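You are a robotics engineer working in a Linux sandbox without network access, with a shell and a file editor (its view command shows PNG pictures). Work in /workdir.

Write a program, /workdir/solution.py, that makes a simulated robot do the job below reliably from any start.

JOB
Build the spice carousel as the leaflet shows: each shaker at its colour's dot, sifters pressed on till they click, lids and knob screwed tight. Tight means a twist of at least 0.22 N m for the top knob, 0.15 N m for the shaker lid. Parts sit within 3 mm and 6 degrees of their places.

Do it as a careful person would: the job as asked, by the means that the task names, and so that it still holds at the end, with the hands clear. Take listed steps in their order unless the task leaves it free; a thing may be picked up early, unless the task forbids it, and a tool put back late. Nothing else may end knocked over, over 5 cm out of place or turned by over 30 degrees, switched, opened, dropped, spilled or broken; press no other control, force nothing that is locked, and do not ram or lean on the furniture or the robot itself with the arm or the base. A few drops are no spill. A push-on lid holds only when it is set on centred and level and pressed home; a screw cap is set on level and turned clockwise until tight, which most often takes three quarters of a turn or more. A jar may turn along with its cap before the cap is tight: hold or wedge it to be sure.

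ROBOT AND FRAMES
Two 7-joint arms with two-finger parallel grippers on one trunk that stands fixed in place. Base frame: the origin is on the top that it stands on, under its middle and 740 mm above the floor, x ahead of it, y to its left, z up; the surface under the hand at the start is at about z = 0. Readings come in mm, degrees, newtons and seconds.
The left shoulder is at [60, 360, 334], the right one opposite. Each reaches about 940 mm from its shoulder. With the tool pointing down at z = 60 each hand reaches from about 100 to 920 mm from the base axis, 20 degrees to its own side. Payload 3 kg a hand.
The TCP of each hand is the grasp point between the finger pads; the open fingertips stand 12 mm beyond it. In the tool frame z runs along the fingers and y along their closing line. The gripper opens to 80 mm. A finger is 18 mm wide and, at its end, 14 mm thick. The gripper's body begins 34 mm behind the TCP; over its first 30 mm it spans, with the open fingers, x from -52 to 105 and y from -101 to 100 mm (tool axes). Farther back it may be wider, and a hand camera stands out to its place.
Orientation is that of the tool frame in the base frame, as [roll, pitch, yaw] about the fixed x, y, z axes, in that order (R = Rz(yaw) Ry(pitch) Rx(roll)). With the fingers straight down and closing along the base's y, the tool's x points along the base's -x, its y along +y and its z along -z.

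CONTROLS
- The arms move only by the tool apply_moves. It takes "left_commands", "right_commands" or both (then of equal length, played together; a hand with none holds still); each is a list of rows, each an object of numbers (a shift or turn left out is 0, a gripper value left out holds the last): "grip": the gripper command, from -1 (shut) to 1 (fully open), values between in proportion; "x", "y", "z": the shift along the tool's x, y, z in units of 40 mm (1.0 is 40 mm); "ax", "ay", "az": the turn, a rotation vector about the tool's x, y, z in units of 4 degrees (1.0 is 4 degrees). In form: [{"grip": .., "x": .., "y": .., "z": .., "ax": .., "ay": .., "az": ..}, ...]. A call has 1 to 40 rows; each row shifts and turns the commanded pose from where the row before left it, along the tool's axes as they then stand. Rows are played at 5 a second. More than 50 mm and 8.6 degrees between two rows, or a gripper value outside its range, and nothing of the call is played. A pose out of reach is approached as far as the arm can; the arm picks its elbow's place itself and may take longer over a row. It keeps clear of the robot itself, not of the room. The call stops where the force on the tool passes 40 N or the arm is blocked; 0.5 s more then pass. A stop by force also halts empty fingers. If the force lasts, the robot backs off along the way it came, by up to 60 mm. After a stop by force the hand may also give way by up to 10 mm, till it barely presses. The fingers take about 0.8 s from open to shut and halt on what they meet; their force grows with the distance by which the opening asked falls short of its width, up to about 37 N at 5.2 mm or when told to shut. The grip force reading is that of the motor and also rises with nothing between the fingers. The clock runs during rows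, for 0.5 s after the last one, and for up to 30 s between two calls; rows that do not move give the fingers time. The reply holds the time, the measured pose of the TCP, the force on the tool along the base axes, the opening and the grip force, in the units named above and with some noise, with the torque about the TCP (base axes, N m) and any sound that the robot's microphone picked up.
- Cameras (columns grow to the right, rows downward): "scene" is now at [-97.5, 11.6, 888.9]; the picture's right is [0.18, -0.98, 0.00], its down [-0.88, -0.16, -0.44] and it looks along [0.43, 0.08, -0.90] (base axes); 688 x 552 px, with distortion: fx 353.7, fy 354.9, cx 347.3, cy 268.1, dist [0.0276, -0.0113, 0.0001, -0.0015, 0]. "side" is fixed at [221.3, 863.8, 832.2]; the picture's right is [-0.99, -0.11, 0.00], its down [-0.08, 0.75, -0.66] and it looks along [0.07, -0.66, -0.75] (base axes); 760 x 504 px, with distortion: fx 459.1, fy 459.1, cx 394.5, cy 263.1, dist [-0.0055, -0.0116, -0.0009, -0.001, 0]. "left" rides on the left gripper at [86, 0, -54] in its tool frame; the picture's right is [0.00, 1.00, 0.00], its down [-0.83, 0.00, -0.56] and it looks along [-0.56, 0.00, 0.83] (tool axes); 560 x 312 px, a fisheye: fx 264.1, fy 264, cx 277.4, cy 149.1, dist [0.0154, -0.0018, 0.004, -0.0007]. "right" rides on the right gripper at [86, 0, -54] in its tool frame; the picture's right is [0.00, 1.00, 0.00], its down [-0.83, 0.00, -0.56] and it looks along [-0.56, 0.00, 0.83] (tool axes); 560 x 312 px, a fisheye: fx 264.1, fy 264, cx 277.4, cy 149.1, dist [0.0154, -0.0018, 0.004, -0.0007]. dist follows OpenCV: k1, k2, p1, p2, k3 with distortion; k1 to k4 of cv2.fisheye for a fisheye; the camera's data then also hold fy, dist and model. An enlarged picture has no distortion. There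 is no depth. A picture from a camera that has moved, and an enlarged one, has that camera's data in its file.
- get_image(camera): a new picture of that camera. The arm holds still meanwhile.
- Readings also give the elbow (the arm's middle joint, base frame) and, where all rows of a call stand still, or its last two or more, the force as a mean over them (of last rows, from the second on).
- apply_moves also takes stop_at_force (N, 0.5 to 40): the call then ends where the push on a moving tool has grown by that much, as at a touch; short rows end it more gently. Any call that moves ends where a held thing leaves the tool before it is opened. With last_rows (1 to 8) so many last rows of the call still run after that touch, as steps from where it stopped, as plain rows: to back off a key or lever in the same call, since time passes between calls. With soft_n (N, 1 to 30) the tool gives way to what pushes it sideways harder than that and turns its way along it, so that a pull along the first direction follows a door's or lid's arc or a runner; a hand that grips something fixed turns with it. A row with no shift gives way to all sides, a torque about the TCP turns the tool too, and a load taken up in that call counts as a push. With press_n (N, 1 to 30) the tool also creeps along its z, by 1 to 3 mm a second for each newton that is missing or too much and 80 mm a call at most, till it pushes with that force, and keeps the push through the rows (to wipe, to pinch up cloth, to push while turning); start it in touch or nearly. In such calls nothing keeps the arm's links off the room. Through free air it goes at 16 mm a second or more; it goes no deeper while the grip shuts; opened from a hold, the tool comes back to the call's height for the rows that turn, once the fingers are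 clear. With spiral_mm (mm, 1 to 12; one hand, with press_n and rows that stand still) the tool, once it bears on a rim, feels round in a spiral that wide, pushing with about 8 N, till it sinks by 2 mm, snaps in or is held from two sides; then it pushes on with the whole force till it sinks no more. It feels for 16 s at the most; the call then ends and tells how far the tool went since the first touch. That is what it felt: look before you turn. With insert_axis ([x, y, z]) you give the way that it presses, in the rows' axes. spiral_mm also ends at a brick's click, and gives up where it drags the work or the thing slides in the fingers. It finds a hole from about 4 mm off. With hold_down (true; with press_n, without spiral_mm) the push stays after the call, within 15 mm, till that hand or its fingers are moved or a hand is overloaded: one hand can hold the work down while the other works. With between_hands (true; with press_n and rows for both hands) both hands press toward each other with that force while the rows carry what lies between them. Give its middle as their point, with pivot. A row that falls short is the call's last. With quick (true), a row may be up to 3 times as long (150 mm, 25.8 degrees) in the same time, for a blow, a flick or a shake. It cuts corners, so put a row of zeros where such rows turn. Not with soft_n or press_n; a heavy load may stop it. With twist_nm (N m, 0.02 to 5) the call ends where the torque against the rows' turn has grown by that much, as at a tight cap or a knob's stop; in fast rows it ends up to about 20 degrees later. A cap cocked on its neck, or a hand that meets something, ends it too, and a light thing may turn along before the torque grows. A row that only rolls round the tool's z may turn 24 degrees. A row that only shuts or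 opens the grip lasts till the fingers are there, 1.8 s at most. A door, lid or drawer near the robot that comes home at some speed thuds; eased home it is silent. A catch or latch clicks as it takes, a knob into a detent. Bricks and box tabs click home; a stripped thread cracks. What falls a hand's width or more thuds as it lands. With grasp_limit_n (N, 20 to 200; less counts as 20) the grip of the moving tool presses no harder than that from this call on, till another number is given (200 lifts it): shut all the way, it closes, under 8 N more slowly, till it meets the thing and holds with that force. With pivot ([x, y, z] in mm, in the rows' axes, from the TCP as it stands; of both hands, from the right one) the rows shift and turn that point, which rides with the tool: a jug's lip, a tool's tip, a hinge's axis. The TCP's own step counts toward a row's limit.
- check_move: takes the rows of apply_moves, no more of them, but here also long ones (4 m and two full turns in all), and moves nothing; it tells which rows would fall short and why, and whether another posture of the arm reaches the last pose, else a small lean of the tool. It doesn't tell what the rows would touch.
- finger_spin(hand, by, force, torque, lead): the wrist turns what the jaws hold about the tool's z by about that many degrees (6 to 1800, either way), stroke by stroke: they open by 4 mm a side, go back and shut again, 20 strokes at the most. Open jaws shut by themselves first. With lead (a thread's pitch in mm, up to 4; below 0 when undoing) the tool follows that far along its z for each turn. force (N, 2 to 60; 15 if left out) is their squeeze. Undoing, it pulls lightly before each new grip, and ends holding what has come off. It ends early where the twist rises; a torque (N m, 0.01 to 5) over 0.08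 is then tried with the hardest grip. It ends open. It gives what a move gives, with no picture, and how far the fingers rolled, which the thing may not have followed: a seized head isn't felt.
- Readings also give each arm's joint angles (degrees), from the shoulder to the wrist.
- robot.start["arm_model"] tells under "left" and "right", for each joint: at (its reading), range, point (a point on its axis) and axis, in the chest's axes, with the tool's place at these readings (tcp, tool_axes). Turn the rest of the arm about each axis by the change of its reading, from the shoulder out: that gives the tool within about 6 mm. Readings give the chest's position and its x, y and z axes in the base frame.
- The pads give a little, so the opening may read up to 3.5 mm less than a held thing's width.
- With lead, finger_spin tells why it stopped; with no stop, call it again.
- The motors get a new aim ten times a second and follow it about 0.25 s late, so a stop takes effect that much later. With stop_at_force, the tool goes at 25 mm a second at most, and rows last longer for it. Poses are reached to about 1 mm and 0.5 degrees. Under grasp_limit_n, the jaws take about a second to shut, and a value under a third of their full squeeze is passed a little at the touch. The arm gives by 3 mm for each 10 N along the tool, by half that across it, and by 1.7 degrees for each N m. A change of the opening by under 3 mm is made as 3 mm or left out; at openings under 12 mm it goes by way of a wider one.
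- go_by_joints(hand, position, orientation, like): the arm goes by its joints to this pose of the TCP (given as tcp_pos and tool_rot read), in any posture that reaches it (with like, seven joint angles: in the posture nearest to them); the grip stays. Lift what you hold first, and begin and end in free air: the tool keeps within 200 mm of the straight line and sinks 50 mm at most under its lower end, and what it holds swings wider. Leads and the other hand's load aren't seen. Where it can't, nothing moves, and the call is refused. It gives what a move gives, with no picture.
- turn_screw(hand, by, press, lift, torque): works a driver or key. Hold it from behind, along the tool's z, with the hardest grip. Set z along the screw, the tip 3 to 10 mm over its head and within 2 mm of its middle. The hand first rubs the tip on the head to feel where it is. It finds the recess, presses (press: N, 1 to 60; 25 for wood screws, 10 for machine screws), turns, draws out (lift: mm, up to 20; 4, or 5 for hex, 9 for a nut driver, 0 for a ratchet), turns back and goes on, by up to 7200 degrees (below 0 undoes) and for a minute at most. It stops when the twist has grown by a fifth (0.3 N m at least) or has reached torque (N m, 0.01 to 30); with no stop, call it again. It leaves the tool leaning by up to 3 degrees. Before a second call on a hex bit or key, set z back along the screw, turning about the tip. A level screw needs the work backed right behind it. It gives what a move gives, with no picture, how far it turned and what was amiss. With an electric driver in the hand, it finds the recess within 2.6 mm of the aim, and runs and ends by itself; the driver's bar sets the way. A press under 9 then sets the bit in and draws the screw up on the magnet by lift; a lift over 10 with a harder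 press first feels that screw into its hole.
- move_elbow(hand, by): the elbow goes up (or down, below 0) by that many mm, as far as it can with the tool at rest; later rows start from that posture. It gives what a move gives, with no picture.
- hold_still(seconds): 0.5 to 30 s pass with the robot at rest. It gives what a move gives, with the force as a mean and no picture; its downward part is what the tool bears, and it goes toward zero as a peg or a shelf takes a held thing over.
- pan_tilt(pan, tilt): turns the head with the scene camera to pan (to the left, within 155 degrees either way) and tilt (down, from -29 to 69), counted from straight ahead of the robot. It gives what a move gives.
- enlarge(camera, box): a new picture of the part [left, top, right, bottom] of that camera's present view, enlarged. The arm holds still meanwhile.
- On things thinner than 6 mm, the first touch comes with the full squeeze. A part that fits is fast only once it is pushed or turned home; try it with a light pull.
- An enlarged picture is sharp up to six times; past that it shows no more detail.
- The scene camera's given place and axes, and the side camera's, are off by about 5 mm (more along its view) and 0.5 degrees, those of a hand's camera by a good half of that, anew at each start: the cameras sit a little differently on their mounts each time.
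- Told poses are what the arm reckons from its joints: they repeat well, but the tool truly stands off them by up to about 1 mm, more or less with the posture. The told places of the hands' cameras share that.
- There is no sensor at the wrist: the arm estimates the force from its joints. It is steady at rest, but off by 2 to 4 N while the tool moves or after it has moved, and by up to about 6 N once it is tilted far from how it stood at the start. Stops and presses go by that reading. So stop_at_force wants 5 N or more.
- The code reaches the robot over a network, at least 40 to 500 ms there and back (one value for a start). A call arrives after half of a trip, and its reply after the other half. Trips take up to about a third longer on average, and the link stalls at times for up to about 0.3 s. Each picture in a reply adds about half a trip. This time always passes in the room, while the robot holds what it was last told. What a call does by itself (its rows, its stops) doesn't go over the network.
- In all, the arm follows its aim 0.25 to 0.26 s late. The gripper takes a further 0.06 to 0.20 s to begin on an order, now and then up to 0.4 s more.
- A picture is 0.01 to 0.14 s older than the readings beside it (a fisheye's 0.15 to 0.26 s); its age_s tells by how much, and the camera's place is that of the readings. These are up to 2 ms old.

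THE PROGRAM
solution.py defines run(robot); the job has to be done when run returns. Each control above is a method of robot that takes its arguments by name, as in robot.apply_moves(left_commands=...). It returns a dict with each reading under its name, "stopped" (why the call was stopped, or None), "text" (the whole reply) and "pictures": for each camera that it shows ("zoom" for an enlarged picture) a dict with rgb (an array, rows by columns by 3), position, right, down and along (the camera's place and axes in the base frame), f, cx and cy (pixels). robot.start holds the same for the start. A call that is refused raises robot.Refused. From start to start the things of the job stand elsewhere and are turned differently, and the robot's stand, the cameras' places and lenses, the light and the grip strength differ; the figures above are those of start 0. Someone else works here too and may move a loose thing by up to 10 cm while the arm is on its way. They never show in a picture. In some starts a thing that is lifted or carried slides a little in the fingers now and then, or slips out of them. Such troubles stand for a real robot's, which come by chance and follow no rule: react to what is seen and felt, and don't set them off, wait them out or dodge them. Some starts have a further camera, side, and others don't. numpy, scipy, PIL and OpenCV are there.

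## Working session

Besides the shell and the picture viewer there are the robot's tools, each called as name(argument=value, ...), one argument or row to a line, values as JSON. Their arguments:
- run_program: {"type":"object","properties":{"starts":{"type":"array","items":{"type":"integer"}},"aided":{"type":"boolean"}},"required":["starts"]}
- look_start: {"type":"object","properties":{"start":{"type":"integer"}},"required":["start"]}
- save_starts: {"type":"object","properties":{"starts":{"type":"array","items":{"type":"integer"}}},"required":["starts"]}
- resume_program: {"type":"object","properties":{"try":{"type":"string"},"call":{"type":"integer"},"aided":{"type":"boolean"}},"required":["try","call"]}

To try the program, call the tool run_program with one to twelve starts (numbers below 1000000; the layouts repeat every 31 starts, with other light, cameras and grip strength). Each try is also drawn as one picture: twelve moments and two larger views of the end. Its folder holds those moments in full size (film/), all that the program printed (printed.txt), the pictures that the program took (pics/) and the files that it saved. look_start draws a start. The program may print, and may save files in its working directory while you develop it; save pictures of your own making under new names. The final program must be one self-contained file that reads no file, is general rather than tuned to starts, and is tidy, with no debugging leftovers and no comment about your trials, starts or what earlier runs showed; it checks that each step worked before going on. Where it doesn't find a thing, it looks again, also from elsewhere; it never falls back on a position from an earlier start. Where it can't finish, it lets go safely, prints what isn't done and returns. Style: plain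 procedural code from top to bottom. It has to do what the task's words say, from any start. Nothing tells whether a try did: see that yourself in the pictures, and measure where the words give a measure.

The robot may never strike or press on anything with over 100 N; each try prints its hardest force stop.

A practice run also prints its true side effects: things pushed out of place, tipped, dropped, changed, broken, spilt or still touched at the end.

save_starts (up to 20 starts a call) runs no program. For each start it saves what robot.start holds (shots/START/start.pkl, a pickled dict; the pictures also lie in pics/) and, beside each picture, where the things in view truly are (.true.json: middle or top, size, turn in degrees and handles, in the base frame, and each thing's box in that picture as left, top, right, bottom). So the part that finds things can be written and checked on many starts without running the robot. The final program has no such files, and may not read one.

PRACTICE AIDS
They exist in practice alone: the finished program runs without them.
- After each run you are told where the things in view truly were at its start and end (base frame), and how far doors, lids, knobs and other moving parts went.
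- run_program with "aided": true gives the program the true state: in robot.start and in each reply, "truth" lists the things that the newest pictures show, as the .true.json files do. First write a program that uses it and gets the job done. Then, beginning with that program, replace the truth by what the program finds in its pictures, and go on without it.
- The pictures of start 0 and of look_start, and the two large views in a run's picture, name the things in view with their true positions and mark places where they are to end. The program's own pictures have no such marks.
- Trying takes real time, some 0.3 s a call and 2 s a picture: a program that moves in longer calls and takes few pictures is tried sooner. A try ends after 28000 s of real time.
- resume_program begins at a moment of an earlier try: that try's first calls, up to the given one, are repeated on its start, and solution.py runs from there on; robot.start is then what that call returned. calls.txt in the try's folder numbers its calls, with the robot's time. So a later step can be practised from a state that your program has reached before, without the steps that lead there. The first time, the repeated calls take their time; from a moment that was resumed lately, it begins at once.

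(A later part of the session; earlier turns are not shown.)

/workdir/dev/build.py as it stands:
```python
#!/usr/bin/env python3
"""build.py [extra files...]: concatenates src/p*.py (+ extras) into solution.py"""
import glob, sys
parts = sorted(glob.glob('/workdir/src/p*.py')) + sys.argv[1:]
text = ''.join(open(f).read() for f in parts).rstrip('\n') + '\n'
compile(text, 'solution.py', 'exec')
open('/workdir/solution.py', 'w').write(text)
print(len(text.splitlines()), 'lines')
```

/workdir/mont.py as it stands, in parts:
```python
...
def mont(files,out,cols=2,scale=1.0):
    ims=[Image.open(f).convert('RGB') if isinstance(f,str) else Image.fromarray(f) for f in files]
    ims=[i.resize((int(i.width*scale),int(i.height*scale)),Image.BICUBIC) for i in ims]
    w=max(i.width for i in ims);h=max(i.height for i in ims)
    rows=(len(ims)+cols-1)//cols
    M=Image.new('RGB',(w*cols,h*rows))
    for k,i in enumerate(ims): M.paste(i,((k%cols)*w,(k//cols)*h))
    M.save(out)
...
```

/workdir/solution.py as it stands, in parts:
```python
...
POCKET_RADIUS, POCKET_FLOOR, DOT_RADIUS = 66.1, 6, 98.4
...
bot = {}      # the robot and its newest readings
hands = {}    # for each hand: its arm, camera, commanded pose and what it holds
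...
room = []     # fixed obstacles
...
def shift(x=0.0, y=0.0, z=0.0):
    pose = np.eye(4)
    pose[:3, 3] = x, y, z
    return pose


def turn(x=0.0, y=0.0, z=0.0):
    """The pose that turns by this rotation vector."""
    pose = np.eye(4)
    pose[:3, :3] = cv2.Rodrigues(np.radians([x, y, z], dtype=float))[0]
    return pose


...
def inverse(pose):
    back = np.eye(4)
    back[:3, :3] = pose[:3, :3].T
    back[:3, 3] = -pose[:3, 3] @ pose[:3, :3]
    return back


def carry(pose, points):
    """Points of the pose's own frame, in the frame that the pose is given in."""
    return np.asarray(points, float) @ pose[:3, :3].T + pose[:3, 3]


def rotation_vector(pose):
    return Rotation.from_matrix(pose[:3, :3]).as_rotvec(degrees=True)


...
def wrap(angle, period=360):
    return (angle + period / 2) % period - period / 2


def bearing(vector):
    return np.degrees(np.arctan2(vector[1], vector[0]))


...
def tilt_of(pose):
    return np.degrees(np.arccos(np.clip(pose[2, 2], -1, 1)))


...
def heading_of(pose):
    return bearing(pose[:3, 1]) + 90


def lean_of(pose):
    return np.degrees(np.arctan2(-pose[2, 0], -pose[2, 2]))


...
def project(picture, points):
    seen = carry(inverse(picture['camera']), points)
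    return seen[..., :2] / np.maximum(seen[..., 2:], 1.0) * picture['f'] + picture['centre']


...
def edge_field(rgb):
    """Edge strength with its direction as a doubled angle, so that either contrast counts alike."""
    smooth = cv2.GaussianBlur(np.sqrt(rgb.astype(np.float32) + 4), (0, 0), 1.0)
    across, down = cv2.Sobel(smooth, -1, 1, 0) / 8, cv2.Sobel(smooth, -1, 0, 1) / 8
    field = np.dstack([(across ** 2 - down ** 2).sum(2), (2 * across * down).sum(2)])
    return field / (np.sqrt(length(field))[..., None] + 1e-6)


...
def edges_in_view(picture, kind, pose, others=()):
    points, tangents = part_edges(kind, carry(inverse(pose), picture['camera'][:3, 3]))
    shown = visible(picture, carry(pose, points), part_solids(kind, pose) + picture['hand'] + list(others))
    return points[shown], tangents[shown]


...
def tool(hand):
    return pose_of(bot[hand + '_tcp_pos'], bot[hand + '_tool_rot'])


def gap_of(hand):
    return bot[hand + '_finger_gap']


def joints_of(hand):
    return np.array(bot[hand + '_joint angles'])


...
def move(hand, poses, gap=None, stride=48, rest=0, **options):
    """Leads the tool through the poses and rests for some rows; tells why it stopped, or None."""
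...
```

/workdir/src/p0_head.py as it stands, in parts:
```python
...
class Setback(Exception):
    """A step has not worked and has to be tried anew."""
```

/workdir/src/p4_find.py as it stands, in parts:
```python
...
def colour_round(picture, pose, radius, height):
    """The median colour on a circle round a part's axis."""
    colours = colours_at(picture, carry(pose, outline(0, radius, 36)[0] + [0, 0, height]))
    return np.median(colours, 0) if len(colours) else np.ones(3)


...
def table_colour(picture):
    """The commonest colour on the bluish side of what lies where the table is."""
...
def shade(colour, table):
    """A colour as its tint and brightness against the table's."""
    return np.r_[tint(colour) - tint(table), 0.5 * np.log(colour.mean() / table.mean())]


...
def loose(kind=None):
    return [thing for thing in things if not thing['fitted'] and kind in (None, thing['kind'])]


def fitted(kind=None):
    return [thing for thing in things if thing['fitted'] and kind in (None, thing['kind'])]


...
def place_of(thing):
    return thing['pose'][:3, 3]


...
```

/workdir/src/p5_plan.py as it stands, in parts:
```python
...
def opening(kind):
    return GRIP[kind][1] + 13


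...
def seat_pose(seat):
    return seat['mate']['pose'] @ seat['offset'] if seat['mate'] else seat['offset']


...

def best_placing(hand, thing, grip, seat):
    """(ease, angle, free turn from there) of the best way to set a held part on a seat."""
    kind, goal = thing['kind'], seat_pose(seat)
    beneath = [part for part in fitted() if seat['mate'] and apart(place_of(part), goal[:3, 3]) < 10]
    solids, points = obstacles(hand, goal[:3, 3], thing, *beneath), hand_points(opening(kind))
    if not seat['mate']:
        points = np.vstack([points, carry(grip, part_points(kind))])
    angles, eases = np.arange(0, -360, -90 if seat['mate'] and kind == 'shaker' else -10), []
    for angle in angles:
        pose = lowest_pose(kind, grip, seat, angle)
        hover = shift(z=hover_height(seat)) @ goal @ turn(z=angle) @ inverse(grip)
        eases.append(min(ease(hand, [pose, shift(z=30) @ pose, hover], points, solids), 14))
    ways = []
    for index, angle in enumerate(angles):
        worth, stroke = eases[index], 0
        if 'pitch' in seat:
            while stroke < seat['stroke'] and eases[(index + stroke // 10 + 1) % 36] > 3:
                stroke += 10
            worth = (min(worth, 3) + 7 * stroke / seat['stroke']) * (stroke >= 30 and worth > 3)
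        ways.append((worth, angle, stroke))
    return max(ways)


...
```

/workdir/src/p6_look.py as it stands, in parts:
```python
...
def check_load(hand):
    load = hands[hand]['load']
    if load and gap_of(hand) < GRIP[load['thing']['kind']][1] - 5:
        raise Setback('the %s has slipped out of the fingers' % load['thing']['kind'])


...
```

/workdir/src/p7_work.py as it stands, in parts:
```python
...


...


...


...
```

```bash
    hands[hand]['mount'] = fit.x[:6]
    look_round(place_of(mark), 0, [hand])


def correct_head(overview, from_head):
    """Finds the head camera's error from parts that the hands have seen too, and takes it out."""
    eye = overview['camera'][:3, 3]
    pairs = [(top_of(old['kind'], old['pose']), top_of(new['kind'], new['pose']))
             for old in from_head for new in loose(old['kind'])
             if new['seen'] > old['seen'] and apart(place_of(old), place_of(new)) < 28]

    def error_of(values):
        return shift(*(eye + values[:3])) @ turn(*values[3:]) @ shift(*-eye)

    def corrected(point, error):
        origin, end = carry(error, eye), carry(error, point)
        return origin + (end - origin) * (point[2] - origin[2]) / (end[2] - origin[2])

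    def misfit(values):
        errors = [(corrected(old, error_of(values)) - new)[:2] / 1.5 for old, new in pairs]
        return np.concatenate([values[:3] / 6, values[3:] / 0.5] + errors)

    bot['head_error'] = error_of(least_squares(misfit, np.zeros(6), loss='soft_l1').x)
    for old in from_head:
        top = top_of(old['kind'], old['pose'])
        old['pose'] = shift(*(corrected(top, bot['head_error']) - top)) @ old['pose']
    map_room(dict(overview, camera=bot['head_error'] @ overview['camera']))


def find_all():
    """Looks for the parts that the robot itself hides from its head."""
    eye = np.array(bot['robot'].start['pictures']['scene']['position'])
    hints = [np.array([110.0, 0, 0])]
    for hand in HANDS:
        shoulder = hands[hand]['shoulder']
        hints.append(shoulder * [1, 1, 0] + 230 * towards(bearing(shoulder - eye) / 2))
    search(lambda: all(len(loose(kind)) >= count for kind, count in COUNT.items()), hints)


def survey():
    for hand in HANDS:
        park(hand)
    overview = scene_snap((450, 130, 0), 640)
    map_room(overview)
    look_from_head()
    from_head = list(things)
    for hand in HANDS:
        persist(calibrate, hand)
    correct_head(overview, from_head)
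    persist(find_all)


E
cat > src/p7_work.py <<'E'
# ---------------------------------------------------------------- handling parts

def fit_in_hand(picture, kind, pose, reach):
    """A held part's pose in a picture, free to have slid and swung between the fingers."""
    axes, middle = picture['tool'][:3, :3].T, picture['tool'][:3, 3]
    for swings in (np.arange(-28, 29, 4), np.arange(-3, 4, 1.5))[reach < 5:]:
        edges = edges_in_view(picture, kind, pose)
        poses = [nudged(pose, middle, np.r_[0, 0, 0, swing * axes[1]]) for swing in sorted(swings, key=abs)]
        pose, step = coarse_match(picture, edges, poses, axes[[0, 2]], reach)
        reach = 2 * step
    freedom = [np.r_[3 * axes[0], 0, 0, 0], np.r_[0.3 * axes[1], 0, 0, 0], np.r_[2 * axes[2], 0, 0, 0],
               np.r_[0, 0, 0, 3 * axes[1]]]
    if SYMMETRY[kind]:
        freedom += [np.r_[0, 0, 0, 3 * pose[:3, 2]], np.r_[0, 0, 0, 0.5 * axes[0]]]
    edges = edges_in_view(picture, kind, pose)
    pose = refine([(picture, edges)], pose, freedom, 0.5)
    return pose, agreement(picture, pose, edges)


def snap_load(hand, kind, pose):
    height = RIMS[kind][0][1]
    return snap(hand, carry(pose, [0, 0, height / 2]), 1.15 * max(RADIUS[kind], height / 2) + 8)


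def look_in_hand(hand):
    """Measures anew how the part sits in the fingers, against the look that it had when taken."""
    load = hands[hand]['load']
    kind, pose = load['thing']['kind'], tool(hand) @ load['grip'] @ inverse(load['bias'])
    picture = snap_load(hand, kind, pose)
    seen, worth = fit_in_hand(picture, kind, pose, 2)
    if worth < 0.88 * load['worth']:
        seen, worth = max((seen, worth), fit_in_hand(picture, kind, pose, 12), key=lambda fit: fit[1])
    if worth < 0.6 * load['worth']:
        raise Setback('the %s does not sit in the fingers as it should' % kind)
    load['grip'] = inverse(tool(hand)) @ seen @ load['bias']


def take(hand, thing, grasp):
    kind, (_, width) = thing['kind'], GRIP[thing['kind']]
    travel(hand, grasp @ shift(z=-70), opening(kind))
    pose, worth = locate(hand, thing, 8, SYMMETRY[kind] / 8)
    if worth < 0.5 or apart(pose[:3, 3], place_of(thing)) > 7:
        raise Setback('the %s is no longer where it was' % kind)
    grasp = shift(*(pose[:2, 3] - place_of(thing)[:2])) @ grasp
    thing['pose'] = pose = shift(z=-pose[2, 3]) @ pose
    go(hand, [grasp @ shift(z=-HEIGHT[kind] + grasp[2, 3] - 22)])
    go(hand, [grasp], stop_at_force=10, rest=1)
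    go(hand, [], 0)
    if abs(gap_of(hand) - width) > 3.5:
        raise Setback('the fingers have missed the %s' % kind)
    across = unit(tool(hand)[:3, 1] * [1, 1, 0])
    pose = shift(*across * (across @ (tool(hand)[:3, 3] - pose[:3, 3]))) @ pose
    picture = snap_load(hand, kind, pose)
    seen, worth = fit_in_hand(picture, kind, pose, 2)
    if SYMMETRY[kind]:
        pose = pose @ turn(z=bearing((inverse(pose) @ seen)[:3, 0]))
    hands[hand]['load'] = dict(thing=thing, grip=inverse(tool(hand)) @ pose, bias=inverse(seen) @ pose, worth=worth)
    go(hand, [shift(z=6) @ tool(hand), shift(z=6) @ tool(hand) @ shift(z=-64)], stride=20)


def let_go(hand, rise=65):
    """Opens the fingers where they stand and draws the hand up."""
    load, hands[hand]['load'] = hands[hand]['load'], None
    move(hand, [], min(gap_of(hand) + 13, 80) if load is None else opening(load['thing']['kind']))
    go(hand, [shift(z=rise) @ tool(hand)], stride=24, rest=2)


def read_dots(picture, rack):
    """For each spice, the number of the pocket with its dot; None if a dot is hidden."""
    dots = [rack['pose'] @ turn(z=72 * pocket) @ shift(DOT_RADIUS, 0, 30) for pocket in range(5)]
    screens = picture['hand'] + solids_of(thing for thing in things if thing is not rack)
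    if not visible(picture, np.array([dot[:3, 3] for dot in dots]), screens + part_solids('rack', rack['pose'])).all():
        return None
    table = table_colour(picture)
    shades = [shade(colour_round(picture, dot, 3, 0), table) for dot in dots]
    return {name: pocket for pocket, name in nearest_spices(shades, DOTS, list(DOTS)).items()}


def follow_carousel(hand, reach=8):
    """Looks where the carousel stands now and moves what is known of its parts along."""
    base = (fitted('rack') or fitted('foot'))[0]
    pose, worth = locate(hand, base, reach, min(reach, SYMMETRY[base['kind']] / 2))
    if worth < 0.42:
        raise Setback('the carousel is not where it was')
    pose[2, 3] = base['pose'][2, 3]
    change = pose @ inverse(base['pose'])
    for part in fitted():
        part['pose'] = change @ part['pose']


def height_over(hand, seat):
    """How far the held part is above its seat."""
    return (tool(hand) @ hands[hand]['load']['grip'])[2, 3] - seat_pose(seat)[2, 3]


def downwards(hand):
    return (-tool(hand)[2, :3]).tolist()


def bring(hand, seat):
    """Sets the held part on its seat, or over the rod. Tells how far the hand can turn it there."""
    load = hands[hand]['load']
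    kind, mate = load['thing']['kind'], seat['mate']
    worth, angle, stroke = best_placing(hand, load['thing'], load['grip'], seat)
    if worth <= 0:
        raise Setback('no room to set the %s down' % kind)

    def above(height):
        return shift(z=height) @ seat_pose(seat) @ turn(z=angle) @ inverse(load['grip'])

    for attempt in range(3):
        travel(hand, above(hover_height(seat)))
        look_in_hand(hand)
        if mate and kind != 'rack':
            follow_carousel(hand)
        if mate and mate['kind'] not in ('foot', 'rack'):
            pose, worth = locate(hand, mate, 4, SYMMETRY[mate['kind']] / 15)
            if worth < 0.42:
                raise Setback('the %s is not where it was' % mate['kind'])
            mate['pose'] = pose
        go(hand, [above(seat['meets'] + 12)], stride=24, rest=2)
        look_in_hand(hand)
        lowest = lowest_pose(kind, load['grip'], seat, angle)
        if ease(hand, [lowest], hand_points(opening(kind)), obstacles(hand, lowest[:3, 3], load['thing'], *[
                part for part in fitted() if mate and apart(place_of(part), lowest[:3, 3]) < 20])) <= 0:
            raise Setback('the %s has slid too far in the fingers' % kind)
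        go(hand, [above(seat['meets'] + 4)], rest=2)
        least = lowest[2, 3] - above(0)[2, 3]
        goal = least or seat['rests'] - 2
        move(hand, [above(seat['meets'] - 4), above(goal)][goal > seat['meets'] - 4:], stride=3, stop_at_force=7)
        check_load(hand)
        if mate and height_over(hand, seat) > least + seat['rests'] + 2 and (attempt or kind != 'shaker'):
            move(hand, [], rest=5, press_n=8, spiral_mm=3, insert_axis=downwards(hand))
            check_load(hand)
            if height_over(hand, seat) < seat['meets'] - 2:
                move(hand, [shift(z=goal - height_over(hand, seat)) @ tool(hand)], stop_at_force=8)
        if height_over(hand, seat) < least + seat['rests'] + 2:
            return stroke
        go(hand, [shift(z=25) @ tool(hand)], stride=15)
    raise Setback('the %s will not go onto its place' % kind)


def put_down(hand, spot):
    thing = hands[hand]['load']['thing']
    bring(hand, spot)
    thing['pose'] = upright(tool(hand) @ hands[hand]['load']['grip'])
    thing['pose'][2, 3] = 0
    let_go(hand)


def press_home(hand, limit):
    """Pushes straight down in small steps till a click is heard or the force reaches the limit."""
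    bot['heard'], step, steps = '', shift(*1.4 * np.array(downwards(hand))), 0
    while steps < 18 and bot[hand + '_wrist_force'][2] < limit and not clicked():
        steps += 1
        if call('apply_moves', **{hand + '_commands': rows_through(np.eye(4), [step], 40)})['stopped']:
            break
    hands[hand]['aim'] = tool(hand)
    if not bot['stopped']:
        move(hand, [shift(z=max(bot[hand + '_wrist_force'][2], 0) / 3.3) @ tool(hand)])
    return clicked()


def clicked():
    return 'snap' in bot['heard'] or 'click' in bot['heard']


def press_sifter(hand, seat):
    """Presses the sifter on, first in the grip and then, if need be, with the shut fingertips."""
    home = press_home(hand, 22)
    let_go(hand, 65 if home else 28)
    if not home:
        slant = lean_of(tool(hand))
        touch = hand_pose(seat_pose(seat)[:3, 3] + [0, 0, HEIGHT['sifter'] + 1.5], heading_of(tool(hand)), slant)
        touch = touch @ shift(-9 * np.sign(slant), 0, -12)
        go(hand, [shift(z=8) @ touch], 0, rest=4)
        go(hand, [touch], rest=1, stride=4)
        home = press_home(hand, 33)
        go(hand, [shift(z=50) @ tool(hand)], opening('sifter'), rest=2)
    return home


def swing_round(hand, centre, angle, sink=0.0, **options):
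    """Turns the tool about the vertical through a point, anticlockwise, sinking as it goes."""
    start, count = hands[hand]['aim'], int(abs(angle) / 8.2) + 1
    return move(hand, [shift(z=-sink * share) @ spun(start, centre, angle * share)
                       for share in np.linspace(0, 1, count + 1)[1:]], **options)


def twist(hand):
    """The torque against a clockwise turn, as a mean of two readings."""
    first = bot[hand + '_moment'][2]
    return (first + call('hold_still', seconds=0.5)[hand + '_moment'][2]) / 2


def screw_down(hand, seat, stroke):
    """Turns the held knob or lid clockwise, stroke by stroke, till it is tight."""
    kind, start, turned = hands[hand]['load']['thing']['kind'], tool(hand), 0
    centre, height = (start @ hands[hand]['load']['grip'])[:3, 3], height_over(hand, seat)
    while turned < 360 * (seat['rests'] + 2) / seat['pitch'] + 360:
        go(hand, [shift(z=-1.5) @ hands[hand]['aim']])
        left = stroke
        while left > 3:
            stopped = swing_round(hand, centre, -left, seat['pitch'] * left / 360, twist_nm=0.75 * seat['torque'])
            check_load(hand)
            left = stroke - (heading_of(start) - heading_of(tool(hand)) + 20) % 360 + 20
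            if not stopped:
                break
            for _ in range(int(min(left + 4, 16) / 2)):
                if twist(hand) > seat['torque'] and turned + stroke - left > 120:
                    return
                swing_round(hand, centre, -2)
                left -= 2
        turned += stroke
        start = shift(z=tool(hand)[2, 3] - start[2, 3]) @ start
        move(hand, [], opening(kind))
        hands[hand]['aim'] = spun(start, centre, heading_of(tool(hand)) - heading_of(start)) @ shift(z=tool(hand)[2, 3] * 0)
        hands[hand]['aim'] = tool(hand)
        swing_round(hand, centre, (heading_of(start) - heading_of(tool(hand))) % 360)
        move(hand, [start], rest=1)
        move(hand, [], 0)
        check_load(hand)
    raise Setback('the %s turns without getting tight' % kind)


E
cat > src/p8_job.py <<'E'
# ---------------------------------------------------------------- the job

def recover():
    """Frees the hands after a setback: what is still held is put down, and they rise."""
    for hand in HANDS:
        load = hands[hand]['load']
        hands[hand]['aim'] = tool(hand)
        if load and gap_of(hand) < GRIP[load['thing']['kind']][1] - 5:
            forget(load['thing'])
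            bot['last seen'] = tool(hand)[:3, 3] * [1, 1, 0]
            hands[hand]['load'] = load = None
        if load:
            go(hand, [shift(z=30) @ tool(hand)], stride=15)
            spots = [spot for spot in free_spots(load['thing'])
                     if best_placing(hand, load['thing'], load['grip'], spot)[0] > 4]
            if not spots:
                raise Setback('no free spot for the %s' % load['thing']['kind'])
            put_down(hand, spots[0])
        elif tool(hand)[2, 3] < 200:
            move(hand, [], min(max(gap_of(hand) + 13, 40), 80))
            move(hand, [tool(hand) @ shift(z=-50)], stride=20)


def persist(step, *arguments):
    """Carries out a step, and after a setback frees the hands and tries again."""
    for attempt in range(7):
        try:
            if attempt:
                recover()
            return step(*arguments)
        except (Setback, bot['robot'].Refused) as setback:
            print('%.0f s: %s' % (bot['time_s'], setback))
    raise RuntimeError('no further way to try')


def fresh(kind, key):
    """The loose part of this kind that the key ranks first, just seen from near by."""
    for _ in range(4):
        search(lambda: loose(kind), [bot.get('last seen', place_of(things[0]))])
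        thing = min(loose(kind), key=key)
        bot['last seen'] = place_of(thing)
        thing = confirm(thing)
        if thing:
            return thing
    raise Setback('the %s cannot be made out' % kind)


def carry_to(thing, spots):
    plan = spots and plan_carry(thing, spots)
    if not plan:
        raise Setback('no way to take the %s' % thing['kind'])
    hand, grasp, spot = plan
    take(hand, thing, grasp)
    put_down(hand, spot)


def stand_foot():
    """Step 1: the foot stands where both hands can work on it, with nothing in the way."""
    if bot['site'] is None:
        bot['site'] = choose_site(fresh('foot', lambda thing: thing['blur']))
    for _ in range(14):
        look_round(bot['site'])
        crowd = [thing for thing in loose() if thing['kind'] != 'foot'
                 and apart(place_of(thing), bot['site']) < berth(thing['kind']) - 4]
        for thing in sorted(crowd, key=lambda thing: -HEIGHT[thing['kind']])[:1]:
            thing = confirm(thing)
            if thing:
                carry_to(thing, free_spots(thing))
        if not crowd:
            foot = fresh('foot', lambda thing: thing['blur'])
            if apart(place_of(foot), bot['site']) < 8:
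                foot['fitted'] = True
                return
            carry_to(foot, [spot_at(bot['site'])])
    raise Setback('the place for the carousel is not clear yet')


def check_seated(hand, thing, seat):
    """Looks whether a part sits on its seat, and notes it as fitted."""
    kind, goal = thing['kind'], seat_pose(seat)
    thing['pose'] = goal
    pose, worth = locate(hand, thing, 4, {'rack': 36, 'shaker': 6}.get(kind, 0))
    if worth < 0.42 or apart(pose[:3, 3], goal[:3, 3]) > 3.5 or abs(pose[2, 3] - goal[2, 3]) > 2:
        forget(thing)
        bot['last seen'] = goal[:3, 3] * [1, 1, 0]
        raise Setback('the %s does not sit on its place' % kind)
    pose[2, 3] = goal[2, 3]
    thing.update(pose=pose, fitted=True, mate=seat['mate'])


def open_seats(thing):
    kind = thing['kind']
    if kind == 'shaker':
        rack, shakers = fitted('rack')[0], loose('shaker')
        names = [name for name in SPICES if name not in [shaker['spice'] for shaker in fitted('shaker')]]
        spices = nearest_spices([shaker['shade'] for shaker in shakers], SPICES, names)
        thing['spice'] = spices.get([shaker is thing for shaker in shakers].index(True))
        return [seat_on(rack, kind, rack['pockets'][thing['spice']])] if thing['spice'] else []
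    bearer = {'ring': 'foot', 'rack': 'foot', 'sleeve': 'rack', 'knob': 'sleeve', 'sifter': 'shaker', 'lid': 'sifter'}
    return [seat_on(mate, kind) for mate in fitted(bearer[kind])
            if not any(part['mate'] is mate for part in fitted(kind))]


def fit_next(kind):
    """Takes a loose part of this kind to its seat and fixes it there."""
    for _ in range(3):
        thing = fresh(kind, lambda thing: apart(place_of(thing), bot['site']))
        seats = open_seats(thing)
        plan = seats and plan_carry(thing, seats)
        if plan:
            break
        carry_to(thing, free_spots(thing))
    else:
        raise Setback('no way to bring the %s to its place' % kind)
    hand, grasp, seat = plan
    if kind == 'rack':
        grip = inverse(grasp) @ thing['pose']
        travel(hand, shift(z=100) @ lowest_pose(kind, grip, seat, best_placing(hand, thing, grip, seat)[1]))
        follow_carousel(hand)
    take(hand, thing, grasp)
    stroke = bring(hand, seat)
    if kind == 'sifter':
        if not press_sifter(hand, seat):
            print('the sifter has not clicked')
    else:
        if stroke:
            screw_down(hand, seat, stroke)
        if kind == 'lid':
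            swing_round(hand, seat_pose(seat)[:3, 3], 5.5)
        let_go(hand)
    check_seated(hand, thing, seat)


def find_dots():
    rack = fitted('rack')[0]
    for aside in (0, 60, -60, 120):
        hand, pose = view_pose(place_of(rack), aside)
        travel(hand, pose, 80)
        follow_carousel(hand, 36)
        rack['pockets'] = read_dots(bot['picture'], rack)
        if rack['pockets']:
            return
    raise Setback('the dots cannot all be seen')


def run(robot):
    set_up(robot)
    try:
        survey()
        persist(stand_foot)
        for kind in FIT:
            if kind == 'shaker':
                persist(find_dots)
            while len(fitted(kind)) < COUNT[kind]:
                persist(fit_next, kind)
    except RuntimeError:
        pass
    for hand in HANDS:
        park(hand)
    for kind, count in COUNT.items():
        if len(fitted(kind)) < count:
            print('not done: %d x %s' % (count - len(fitted(kind)), kind))
E
cat > /tmp/t9.py <<'E'
exec(open('/workdir/dev/off.py').read())
class R: pass
r=R(); r.start=pickle.load(open('shots/6/start.pkl','rb')); set_up(r)
d=survey_of(2); map_room(d['pics'][0])
print(len(hand_points(56)), inverse(room[2][0])[:3,3])
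for site in ((330,170),(300,100),(260,60),(370,230),(350,100),(300,230)):
    print('site',site,[round(apart([*site,0],hands[h]['shoulder'])) for h in HANDS], distance(np.array([*site,130.]),room).round())
    for kind,lean in (('shaker',12),('lid',12),('lid',20),('lid',28)):
        out=[]; t0=time.time()
        for az in range(0,360,30):
            things.clear()
            P=shift(*site)@turn(z=az)
            for k,z in (('foot',0),('rack',23.3),('sleeve',85.3),('knob',145.3)): things.append(dict(kind=k,pose=P@shift(z=z),fitted=True))
            rack=things[1]
            for k in range(5):
                Q=P@turn(z=72*k)@shift(66.1,0,29.3)
                if k or kind!='shaker': things.append(dict(kind='shaker',pose=Q,fitted=True))
                if kind=='lid': things.append(dict(kind='lid',pose=Q@shift(z=65.3),fitted=True))
            seat=seat_on(rack,'shaker',0) if kind=='shaker' else seat_on(dict(kind='sifter',pose=P@shift(66.1,0,104.8)),'lid')
            grip=inverse(hand_pose((0,0,GRIP[kind][0]),0,lean))
            w,a,st=best_placing('right',dict(kind=kind),grip,seat)
            out.append('%4.0f'%(st if kind=='lid' else w))
        print('  ',kind,lean,''.join(out),'%.2f s'%((time.time()-t0)/12))
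E
python3 /tmp/t9.py
```

```text
1344 [577.72 287.87 130.47]
site (330, 170) [330, 595] 187.0
   shaker 12    8   8   8   8  -8   4   8   8   8   8   8   8 0.02 s
   lid 12  100 100  80  50   0  50  70 100 100 100 100 100 0.22 s
   lid 20  100 100  90  60   0  30  70 100 100 100 100 100 0.18 s
   lid 28  100 100  90  60   0   0  50  50  50 100 100 100 0.21 s
site (300, 100) [354, 519] 209.0
   shaker 12    8   8   8   8  -8  -5   8   8   8   8   8   8 0.02 s
   lid 12  100 100  80  50  30  40  70 100 100 100 100 100 0.22 s
   lid 20  100 100  90  70  40  40  60  60  50  80 100 100 0.20 s
   lid 28  100 100  90  70   0   0  30   0  40 100 100 100 0.19 s
site (260, 60) [360, 465] 182.0
   shaker 12    8   8   8   8  -8  -8   8   8   8   8   8   8 0.02 s
   lid 12  100 100  80  60  30  40  60 100 100 100 100 100 0.22 s
   lid 20  100 100 100  70   0  30  50  80 100 100 100 100 0.20 s
   lid 28  100 100 100  60   0   0   0  30  60 100 100 100 0.18 s
site (370, 230) [336, 667] 156.0
   shaker 12    1   8   8   8  -8   8   8   8   8   8   8   8 0.02 s
   lid 12  100 100  80  50   0  50  80 100 100 100 100 100 0.22 s
   lid 20   30  60   0   0  30  30  80 100 100 100 100  60 0.19 s
   lid 28    0   0   0   0   0   0  50 100  50 100 100  50 0.17 s
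site (350, 100) [389, 544] 165.0
   shaker 12    8   8   8   7  -8   7   8   8   8   8   8   8 0.02 s
   lid 12  100 100  70  50   0  50  80 100 100 100 100 100 0.23 s
   lid 20  100 100  90  60  30  40  70 100 100 100 100 100 0.21 s
   lid 28   30 100  90  60  40   0  40  30  50  80 100 100 0.21 s
site (300, 230) [273, 637] 177.0
   shaker 12    8   8   8  -4  -8  -0  -8  -6   8   8   8   8 0.02 s
   lid 12  100 100  80  40   0   0   0  30 100 100 100 100 0.21 s
   lid 20  100 100  90  50   0   0   0  40 100 100 100 100 0.19 s
   lid 28  100  70  30   0   0   0   0  40  50  70 100 100 0.20 s
```

```bash
cd /workdir; grep -h -E "locate (left|right) rack|pocket" runs/007_start6/printed.txt runs/011_start6/printed.txt | cut -c1-150; grep -h -E "lowered|released|lifted" runs/007_start6/printed.txt | cut -c1-200; grep -h -B1 -A3 "TEXT" runs/011_start6/printed.txt | cut -c1-260 | head -40
```

```text
  locate left rack [395.02 551.72  -1.28] -11.3 agree 0.78
  locate left rack [343.82 181.96  22.01] 30.6 agree 0.75
  locate right rack [343.51 188.16  22.81] 18.0 agree 0.66
pocket [304.64 134.7   28.81] -126.02289102098561
  locate right rack [343.29 188.13  22.58] 17.9 agree 0.44
  locate right rack [343.37 187.86  22.65] 17.9 agree 0.41
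lifted t 38.2 [484.1, 219.1, 28.9] [180.0, 0.4, 150.1] F [1.0, 1.1, -1.7] M [-0.2, 0.13, -0.05] gap 50.7 33.1 stop None
lowered t 45.6 [344.3, 182.2, 130.0] [179.9, 0.0, 150.2] F [-0.9, 0.3, -0.9] M [0.0, -0.11, -0.02] gap 50.7 33.3 stop None
released t 47.1 [344.2, 182.2, 129.9] [179.9, 0.0, 150.2] F [-1.0, 0.2, -0.6] M [0.01, -0.12, -0.01] gap 69.8 0.0 stop None
lifted t 60.0 [394.8, 550.8, 63.6] [-179.9, -0.1, -179.9] F [0.8, -0.6, -5.7] M [-0.09, 0.16, -0.13] gap 29.2 33.1 stop None
lowered t 71.3 [345.0, 181.9, 126.5] [179.9, 0.0, 150.2] F [1.5, 0.6, -6.0] M [0.01, 0.14, -0.05] gap 29.2 33.2 stop None
released t 72.8 [345.0, 181.9, 126.7] [179.9, 0.0, 150.2] F [-1.2, 0.1, -2.2] M [-0.07, -0.04, -0.04] gap 50.3 0.0 stop None
lifted t 83.8 [281.5, 317.0, 69.2] [179.9, -24.8, 169.9] F [1.3, -0.2, -2.8] M [0.12, 0.27, -0.08] gap 25.0 33.0 stop None
lowered t 92.3 [345.0, 181.6, 139.0] [179.9, -24.9, 150.3] F [0.5, -0.6, -1.2] M [0.19, 0.14, -0.05] gap 25.0 33.1 stop stopped in row 2 (left hand): the force on the tool changed by as much as was as
released t 93.6 [345.0, 181.6, 139.0] [179.9, -24.9, 150.3] F [0.7, -0.5, -2.0] M [0.19, 0.15, -0.05] gap 49.9 0.0 stop None
lifted t 104.7 [505.4, 316.5, 30.5] [-179.9, 0.0, 179.9] F [0.1, -0.1, -2.9] M [0.08, 0.18, -0.13] gap 33.5 33.0 stop None
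lowered t 110.2 [345.2, 181.7, 171.2] [-180.0, 0.4, 149.8] F [-4.2, 0.5, -2.9] M [-0.05, 0.01, -0.16] gap 33.5 33.0 stop stopped in row 1 (left hand): the force on the tool changed by as much as was a
push 9 t 406.9 [304.2, 135.5, 118.3] [-179.9, 12.1, -126.3] F [-0.6, -2.1, 15.9] M [0.06, -0.1, 0.06] gap 35.1 32.7 stop 
     TEXT ['heard: snap']
   bottom rel [ 0.57  1.58 74.26]
  in hand sifter shift(tool) [-0.06 -0.13 -0.18] turn [ 0.   -0.59  0.  ] agree 0.61 was 0.44
open t 409.2 [303.4, 134.3, 116.4] [-179.9, 12.1, -126.4] F [0.1, 0.4, -1.4] M [0.11, -0.15, 0.18] gap 49.9 0.1 stop 
```

```bash
cd /workdir; python3 - <<'E'
s=open('src/p7_work.py').read()
s=s[:s.index('def screw_down')]+'''def turn_stroke(hand, centre, seat, stroke):
    """One clockwise stroke with a light push. Tells whether the thread has become tight."""
    heading, left = heading_of(tool(hand)), stroke
    go(hand, [shift(z=-1.5) @ hands[hand]['aim']])
    while left > 3:
        stopped = swing_round(hand, centre, -left, seat['pitch'] * left / 360, twist_nm=0.75 * seat['torque'])
        check_load(hand)
        if not stopped:
            break
        left = stroke + 20 - (heading - heading_of(tool(hand)) + 20) % 360
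        for _ in range(int(min(left + 6, 16) / 2)):
            if twist(hand) > seat['torque']:
                return True
            swing_round(hand, centre, -2)
            left -= 2
    return False


def screw_down(hand, seat, stroke):
    """Turns the held knob or lid clockwise, stroke by stroke, till it is tight."""
    load, start = hands[hand]['load'], tool(hand)
    kind, centre = load['thing']['kind'], (start @ load['grip'])[:3, 3]
    for _ in range(int(360 * ((seat['rests'] + 2) / seat['pitch'] + 1) / stroke) + 1):
        if turn_stroke(hand, centre, seat, stroke):
            return
        start = shift(z=tool(hand)[2, 3] - start[2, 3]) @ start
        move(hand, [], opening(kind))
        swing_round(hand, centre, (heading_of(start) - heading_of(tool(hand))) % 360)
        go_on = move(hand, [start], rest=1) or move(hand, [], 0)
        check_load(hand)
    raise Setback('the %s turns without getting tight' % kind)


'''
s=s.replace('''        go_on = move(hand, [start], rest=1) or move(hand, [], 0)
        check_load(hand)
''','''        go(hand, [start], rest=1, check=False)
        go(hand, [], 0)
''').replace("go(hand, [start], rest=1, check=False)","move(hand, [start], rest=1)")
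open('src/p7_work.py','w').write(s)
s=open('src/p5_plan.py').read()
s=s.replace('''        ways.append((worth, angle, stroke))
''','''        if kind == 'rack' and worth > 8:
            worth += abs(wrap(bearing(goal[:3, 0]) + angle - blind_heading('right', goal[:3, 3]), 72)) / 2
        ways.append((worth, angle, stroke))
''')
s=s.replace('''def best_placing(''','''def blind_heading(hand, point):
    """The heading over a point that lies beyond both ends of the wrist's roll."""
    arm = hands[hand]
    return bearing(point - arm['shoulder']) + np.sign(arm['axes'][6, 2]) * arm['limits'][6].mean()


def best_placing(''')
open('src/p5_plan.py','w').write(s)
s=open('src/p8_job.py').read()
s=s.replace("abs(pose[2, 3] - goal[2, 3]) > 2:","abs(pose[2, 3] - goal[2, 3]) > 2.5:")
open('src/p8_job.py','w').write(s)
E
cat > dev/debug.py <<'E'


# ================================================================ development logging
import pickle, os, time, traceback
np.set_printoptions(precision=1, suppress=True, linewidth=200)
DBG = dict(n=0, depth=0)
def log(*a):
    with open('log.txt', 'a') as f: print('%6.1f c%d' % (bot.get('time_s', 0), DBG.get('calls', 0)), ' ' * DBG['depth'], *a, file=f)
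def ps(pose): return '(%.1f %.1f %.1f y%.1f t%.1f)' % (*pose[:3, 3], bearing(pose[:3, 0]), tilt_of(pose))
def hs(pose): return '(%.1f %.1f %.1f h%.1f l%.1f)' % (*pose[:3, 3], heading_of(pose), lean_of(pose))
def keep(pic, name, items=(), **extra):
    DBG['n'] += 1
    d = {k: v for k, v in pic.items() if k not in ('field', 'rgb')}
    d.update(jpg=cv2.imencode('.jpg', pic['rgb'], [1, 93])[1], items=[(k, p.copy()) for k, p in items], **extra)
    pickle.dump(d, open('e%03d_%s.pkl' % (DBG['n'], name), 'wb'))
    return 'e%03d' % DBG['n']
def traced(name, before=None, after=None):
    inner = globals()[name]
    def outer(*a, **k):
        if before: log(name, before(*a, **k)); DBG['depth'] += 1
        try: r = inner(*a, **k)
        except Exception as e:
            if not getattr(e, 'logged', 0): log('!!', name, repr(e)[:300]); e.logged = 1
            raise
        finally:
            if before: DBG['depth'] -= 1
        if after: log(name, '->', after(r, *a, **k))
        return r
    globals()[name] = outer
_call = call
def call(control, **k):
    r = _call(control, **k); DBG['calls'] = DBG.get('calls', 0) + 1
    std = ('time_s', 'left_', 'right_', 'chest', 'head', 'left joints', 'right joints', 'stopped in')
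    rest = [l[:200] for l in r['text'].splitlines() if not l.startswith(std)] if control != 'enlarge' else []
    if r['stopped'] or rest:
        h = k.get('hand') or ('left' if 'left_commands' in k else 'right')
        log('  .', (r['stopped'] or '')[:150], rest or '', hs(tool(h)), 'F', r[h + '_wrist_force'], 'M', r[h + '_moment'], 'gap', gap_of(h))
    return r
def st(h): return '%s F%s M%s gap %s' % (hs(tool(h)), bot[h + '_wrist_force'], bot[h + '_moment'], gap_of(h))
traced('take_in', None, lambda r, p: keep(p, 'wide', [(t['kind'], t['pose']) for t in things], room=list(room), fitted=[(t['kind'], t['pose']) for t in fitted()]) + ' ' + ' '.join('%s(%.0f,%.0f)' % (t['kind'], *place_of(t)[:2]) for t in loose() if t['seen'] == bot['time_s']) + ' | %d loose' % len(loose()))
traced('locate', None, lambda r, h, t, *a: '%s %s %s was %s w %.2f' % (keep(bot['picture'], t['kind'], [(t['kind'], r[0])], guess=t['pose'], others=[(o['kind'], o['pose']) for o in things if o is not t]), t['kind'], ps(r[0]), ps(t['pose']), r[1]))
traced('fit_in_hand', None, lambda r, p, kind, pose, reach: '%s %s reach %s shift %s turn %s w %.2f' % (keep(p, 'held' + kind, [(kind, r[0])], guess=pose), kind, reach, (r[0][:3, 3] - pose[:3, 3]) @ p['tool'][:3, :3], rotation_vector(r[0] @ inverse(pose)) @ p['tool'][:3, :3], r[1]))
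traced('calibrate', lambda h: h, lambda r, h: np.array2string(hands[h]['mount'], precision=2))
traced('correct_head', None, lambda r, o, f: '%s %s leaflet %s table %s' % (keep(o, 'overview', room=list(room)), ps(bot['head_error']), ps(inverse(room[2][0])), [float(bot['table'][k]) for k in ('back', 'right', 'left')]))
traced('choose_site', None, lambda r, f: '%s foot %s' % (r, place_of(f)))
traced('plan_carry', None, lambda r, t, s: '%s %s %s' % (t['kind'], place_of(t), r and (r[0], hs(r[1]), ps(seat_pose(r[2])))))
traced('fit_next', lambda k: '=========== ' + k)
traced('take', lambda h, t, g: h + ' ' + t['kind'], lambda r, h, *a: st(h))
traced('bring', lambda h, s: h, lambda r, h, s: 'stroke %s over %.1f off %s %s J %s' % (r, height_over(h, s), ((tool(h) @ hands[h]['load']['grip'])[:2, 3] - seat_pose(s)[:2, 3]), st(h), joints_of(h).round()))
traced('turn_stroke', None, lambda r, h, *a: '%s %s' % (r, st(h)))
traced('twist', None, lambda r, h: '%.2f %s' % (r, hs(tool(h))))
traced('press_home', None, lambda r, h, l: '%s %s' % (r, st(h)))
traced('read_dots', None, lambda r, p, rack: '%s %s' % (r, [shade(colour_round(p, rack['pose'] @ turn(z=72 * k) @ shift(DOT_RADIUS, 0, 30), 3, 0), table_colour(p)).round(2).tolist() for k in range(5)]))
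traced('open_seats', None, lambda r, t: '%s %s' % (t.get('spice'), t['shade'].round(2).tolist()) if t['kind'] == 'shaker' else len(r))
traced('recover', lambda: '')
traced('search', None, None); traced('travel', None, None); traced('check_seated', None, None)
_run = run
def run(robot):
    t0 = time.process_time()
    try: _run(robot)
    except Exception: log(traceback.format_exc()); raise
    log('END cpu %.0f' % (time.process_time() - t0), [(t['kind'], t.get('spice'), ps(t['pose'])) for t in fitted()])
E
cat >> dev/off.py <<'E'
def load(f):
    f = sorted(glob.glob(f))[-1]; p = pickle.load(open(f, 'rb'))
    p['rgb'] = cv2.imdecode(p['jpg'], 1); p['field'] = edge_field(p['rgb']); return p
def show(run, numbers, cols=3, scale=0.75, plain=False):
    ims = []
    for n in numbers:
        p = load('/workdir/runs/%s*/e%03d_*.pkl' % (run, n)); im = p['rgb'].copy()
        for kind, pose in ([] if plain else p['items']):
            pts = edges_in_view(p, kind, pose)[0][::2]
            for u in project(p, carry(pose, pts)): cv2.circle(im, (int(u[0] * 16), int(u[1] * 16)), 16, (0, 255, 0), -1, cv2.LINE_AA, 4)
        cv2.putText(im, str(n), (5, 25), 0, 0.9, (255, 255, 0), 2); ims.append(im)
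    mont(ims, '/workdir/v/a.png', cols, scale)
E
cat > dev/show <<'E'
#!/usr/bin/env python3
import sys
exec(open('/workdir/dev/off.py').read())
a=[x for x in sys.argv[2:] if x!='plain']
n=len(a); show(sys.argv[1],[int(x) for x in a],2 if n<=4 else 3 if n<=6 else 4,1 if n<=2 else .75 if n<=6 else .55,'plain' in sys.argv)
E
chmod +x dev/show; python3 dev/build.py dev/debug.py; python3 -m pyflakes solution.py 2>&1 | head
```

```text
1697 lines
python3.13: No module named pyflakes
```

run_program(
  starts=[6],
)

```text
start 6: the program crashed; ended at 244 s after 113 calls; force stops 0; side effects: spice race is still touched; picture: runs/015_start6/film.png
truly, at the start (base frame, mm): carousel foot middle [344.0, 182.0, 79.0], turned -5.0 degrees; glide ring middle [485.0, 219.0, 5.0], turned -90.0 degrees; jar rack middle [395.0, 552.0, 31.0], turned -137.0 degrees; handle sleeve middle [281.0, 317.0, 30.0], turned -159.0 degrees; cumin shaker middle [419.0, -244.0, 42.0], turned 154.0 degrees; chilli shaker middle [419.0, -44.0, 42.0], turned 152.0 degrees; garlic shaker middle [614.0, -162.0, 42.0], turned 66.0 degrees; oregano shaker middle [513.0, -50.0, 42.0], turned 81.0 degrees; paprika shaker middle [500.0, -229.0, 42.0], turned -28.0 degrees; top knob middle [505.0, 317.0, 12.0], turned -104.0 degrees; sifter middle [347.0, 64.0, 5.0], turned -166.0 degrees; shaker lid middle [438.0, 65.0, 12.0], turned 35.0 degrees; sifter middle [244.0, -66.0, 5.0], turned 165.0 degrees; shaker lid middle [411.0, -121.0, 12.0], turned -109.0 degrees; sifter middle [155.0, -63.0, 5.0], turned -120.0 degrees; shaker lid middle [334.0, -86.0, 12.0], turned -80.0 degrees
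truly, at the end (base frame, mm): carousel foot middle [279.0, 119.0, 79.0], turned -5.0 degrees; glide ring middle [280.0, 120.0, 166.0], turned -90.0 degrees; jar rack middle [395.0, 552.0, 31.0], turned -137.0 degrees; handle sleeve middle [281.0, 317.0, 30.0], turned -159.0 degrees; cumin shaker middle [419.0, -244.0, 42.0], turned 154.0 degrees; chilli shaker middle [419.0, -44.0, 42.0], turned 152.0 degrees; garlic shaker middle [614.0, -162.0, 42.0], turned 66.0 degrees; oregano shaker middle [513.0, -50.0, 42.0], turned 81.0 degrees; paprika shaker middle [500.0, -229.0, 42.0], turned -28.0 degrees; top knob middle [505.0, 317.0, 12.0], turned -104.0 degrees; sifter middle [461.0, 141.0, 5.0], turned 164.0 degrees; shaker lid middle [438.0, 65.0, 12.0], turned 35.0 degrees; sifter middle [244.0, -66.0, 5.0], turned 165.0 degrees; shaker lid middle [411.0, -121.0, 12.0], turned -109.0 degrees; sifter middle [155.0, -63.0, 5.0], turned -120.0 degrees; shaker lid middle [334.0, -86.0, 12.0], turned -80.0 degrees
Traceback (most recent call last):
  File "solution.py", line 1695, in run
    try: _run(robot)
         ~~~~^^^^^^^
  File "solution.py", line 1628, in run
    persist(fit_next, kind)
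    ~~~~~~~^^^^^^^^^^^^^^^^
  File "solution.py", line 1503, in persist
    return step(*arguments)
  File "solution.py", line 1656, in outer
    try: r = inner(*a, **k)
             ~~~~~^^^^^^^^^
  File "solution.py", line 1594, in fit_next
    stroke = bring(hand, seat)
  File "solution.py", line 1656, in outer
    try: r = inner(*a, **k)
             ~~~~~^^^^^^^^^
  File "solution.py", line 1375, in bring
    move(hand, [above(seat['meets'] - 4), above(goal)][goal > seat['meets'] - 4:], stride=3, stop_at_force=7)
               ~~~~~~~~~~~~~~~~~~~~~~~~~~~~~~~~~~~~~~~^^^^^^^^^^^^^^^^^^^^^^^^^^^
TypeError: slice indices must be integers or None or have an __index__ method
```

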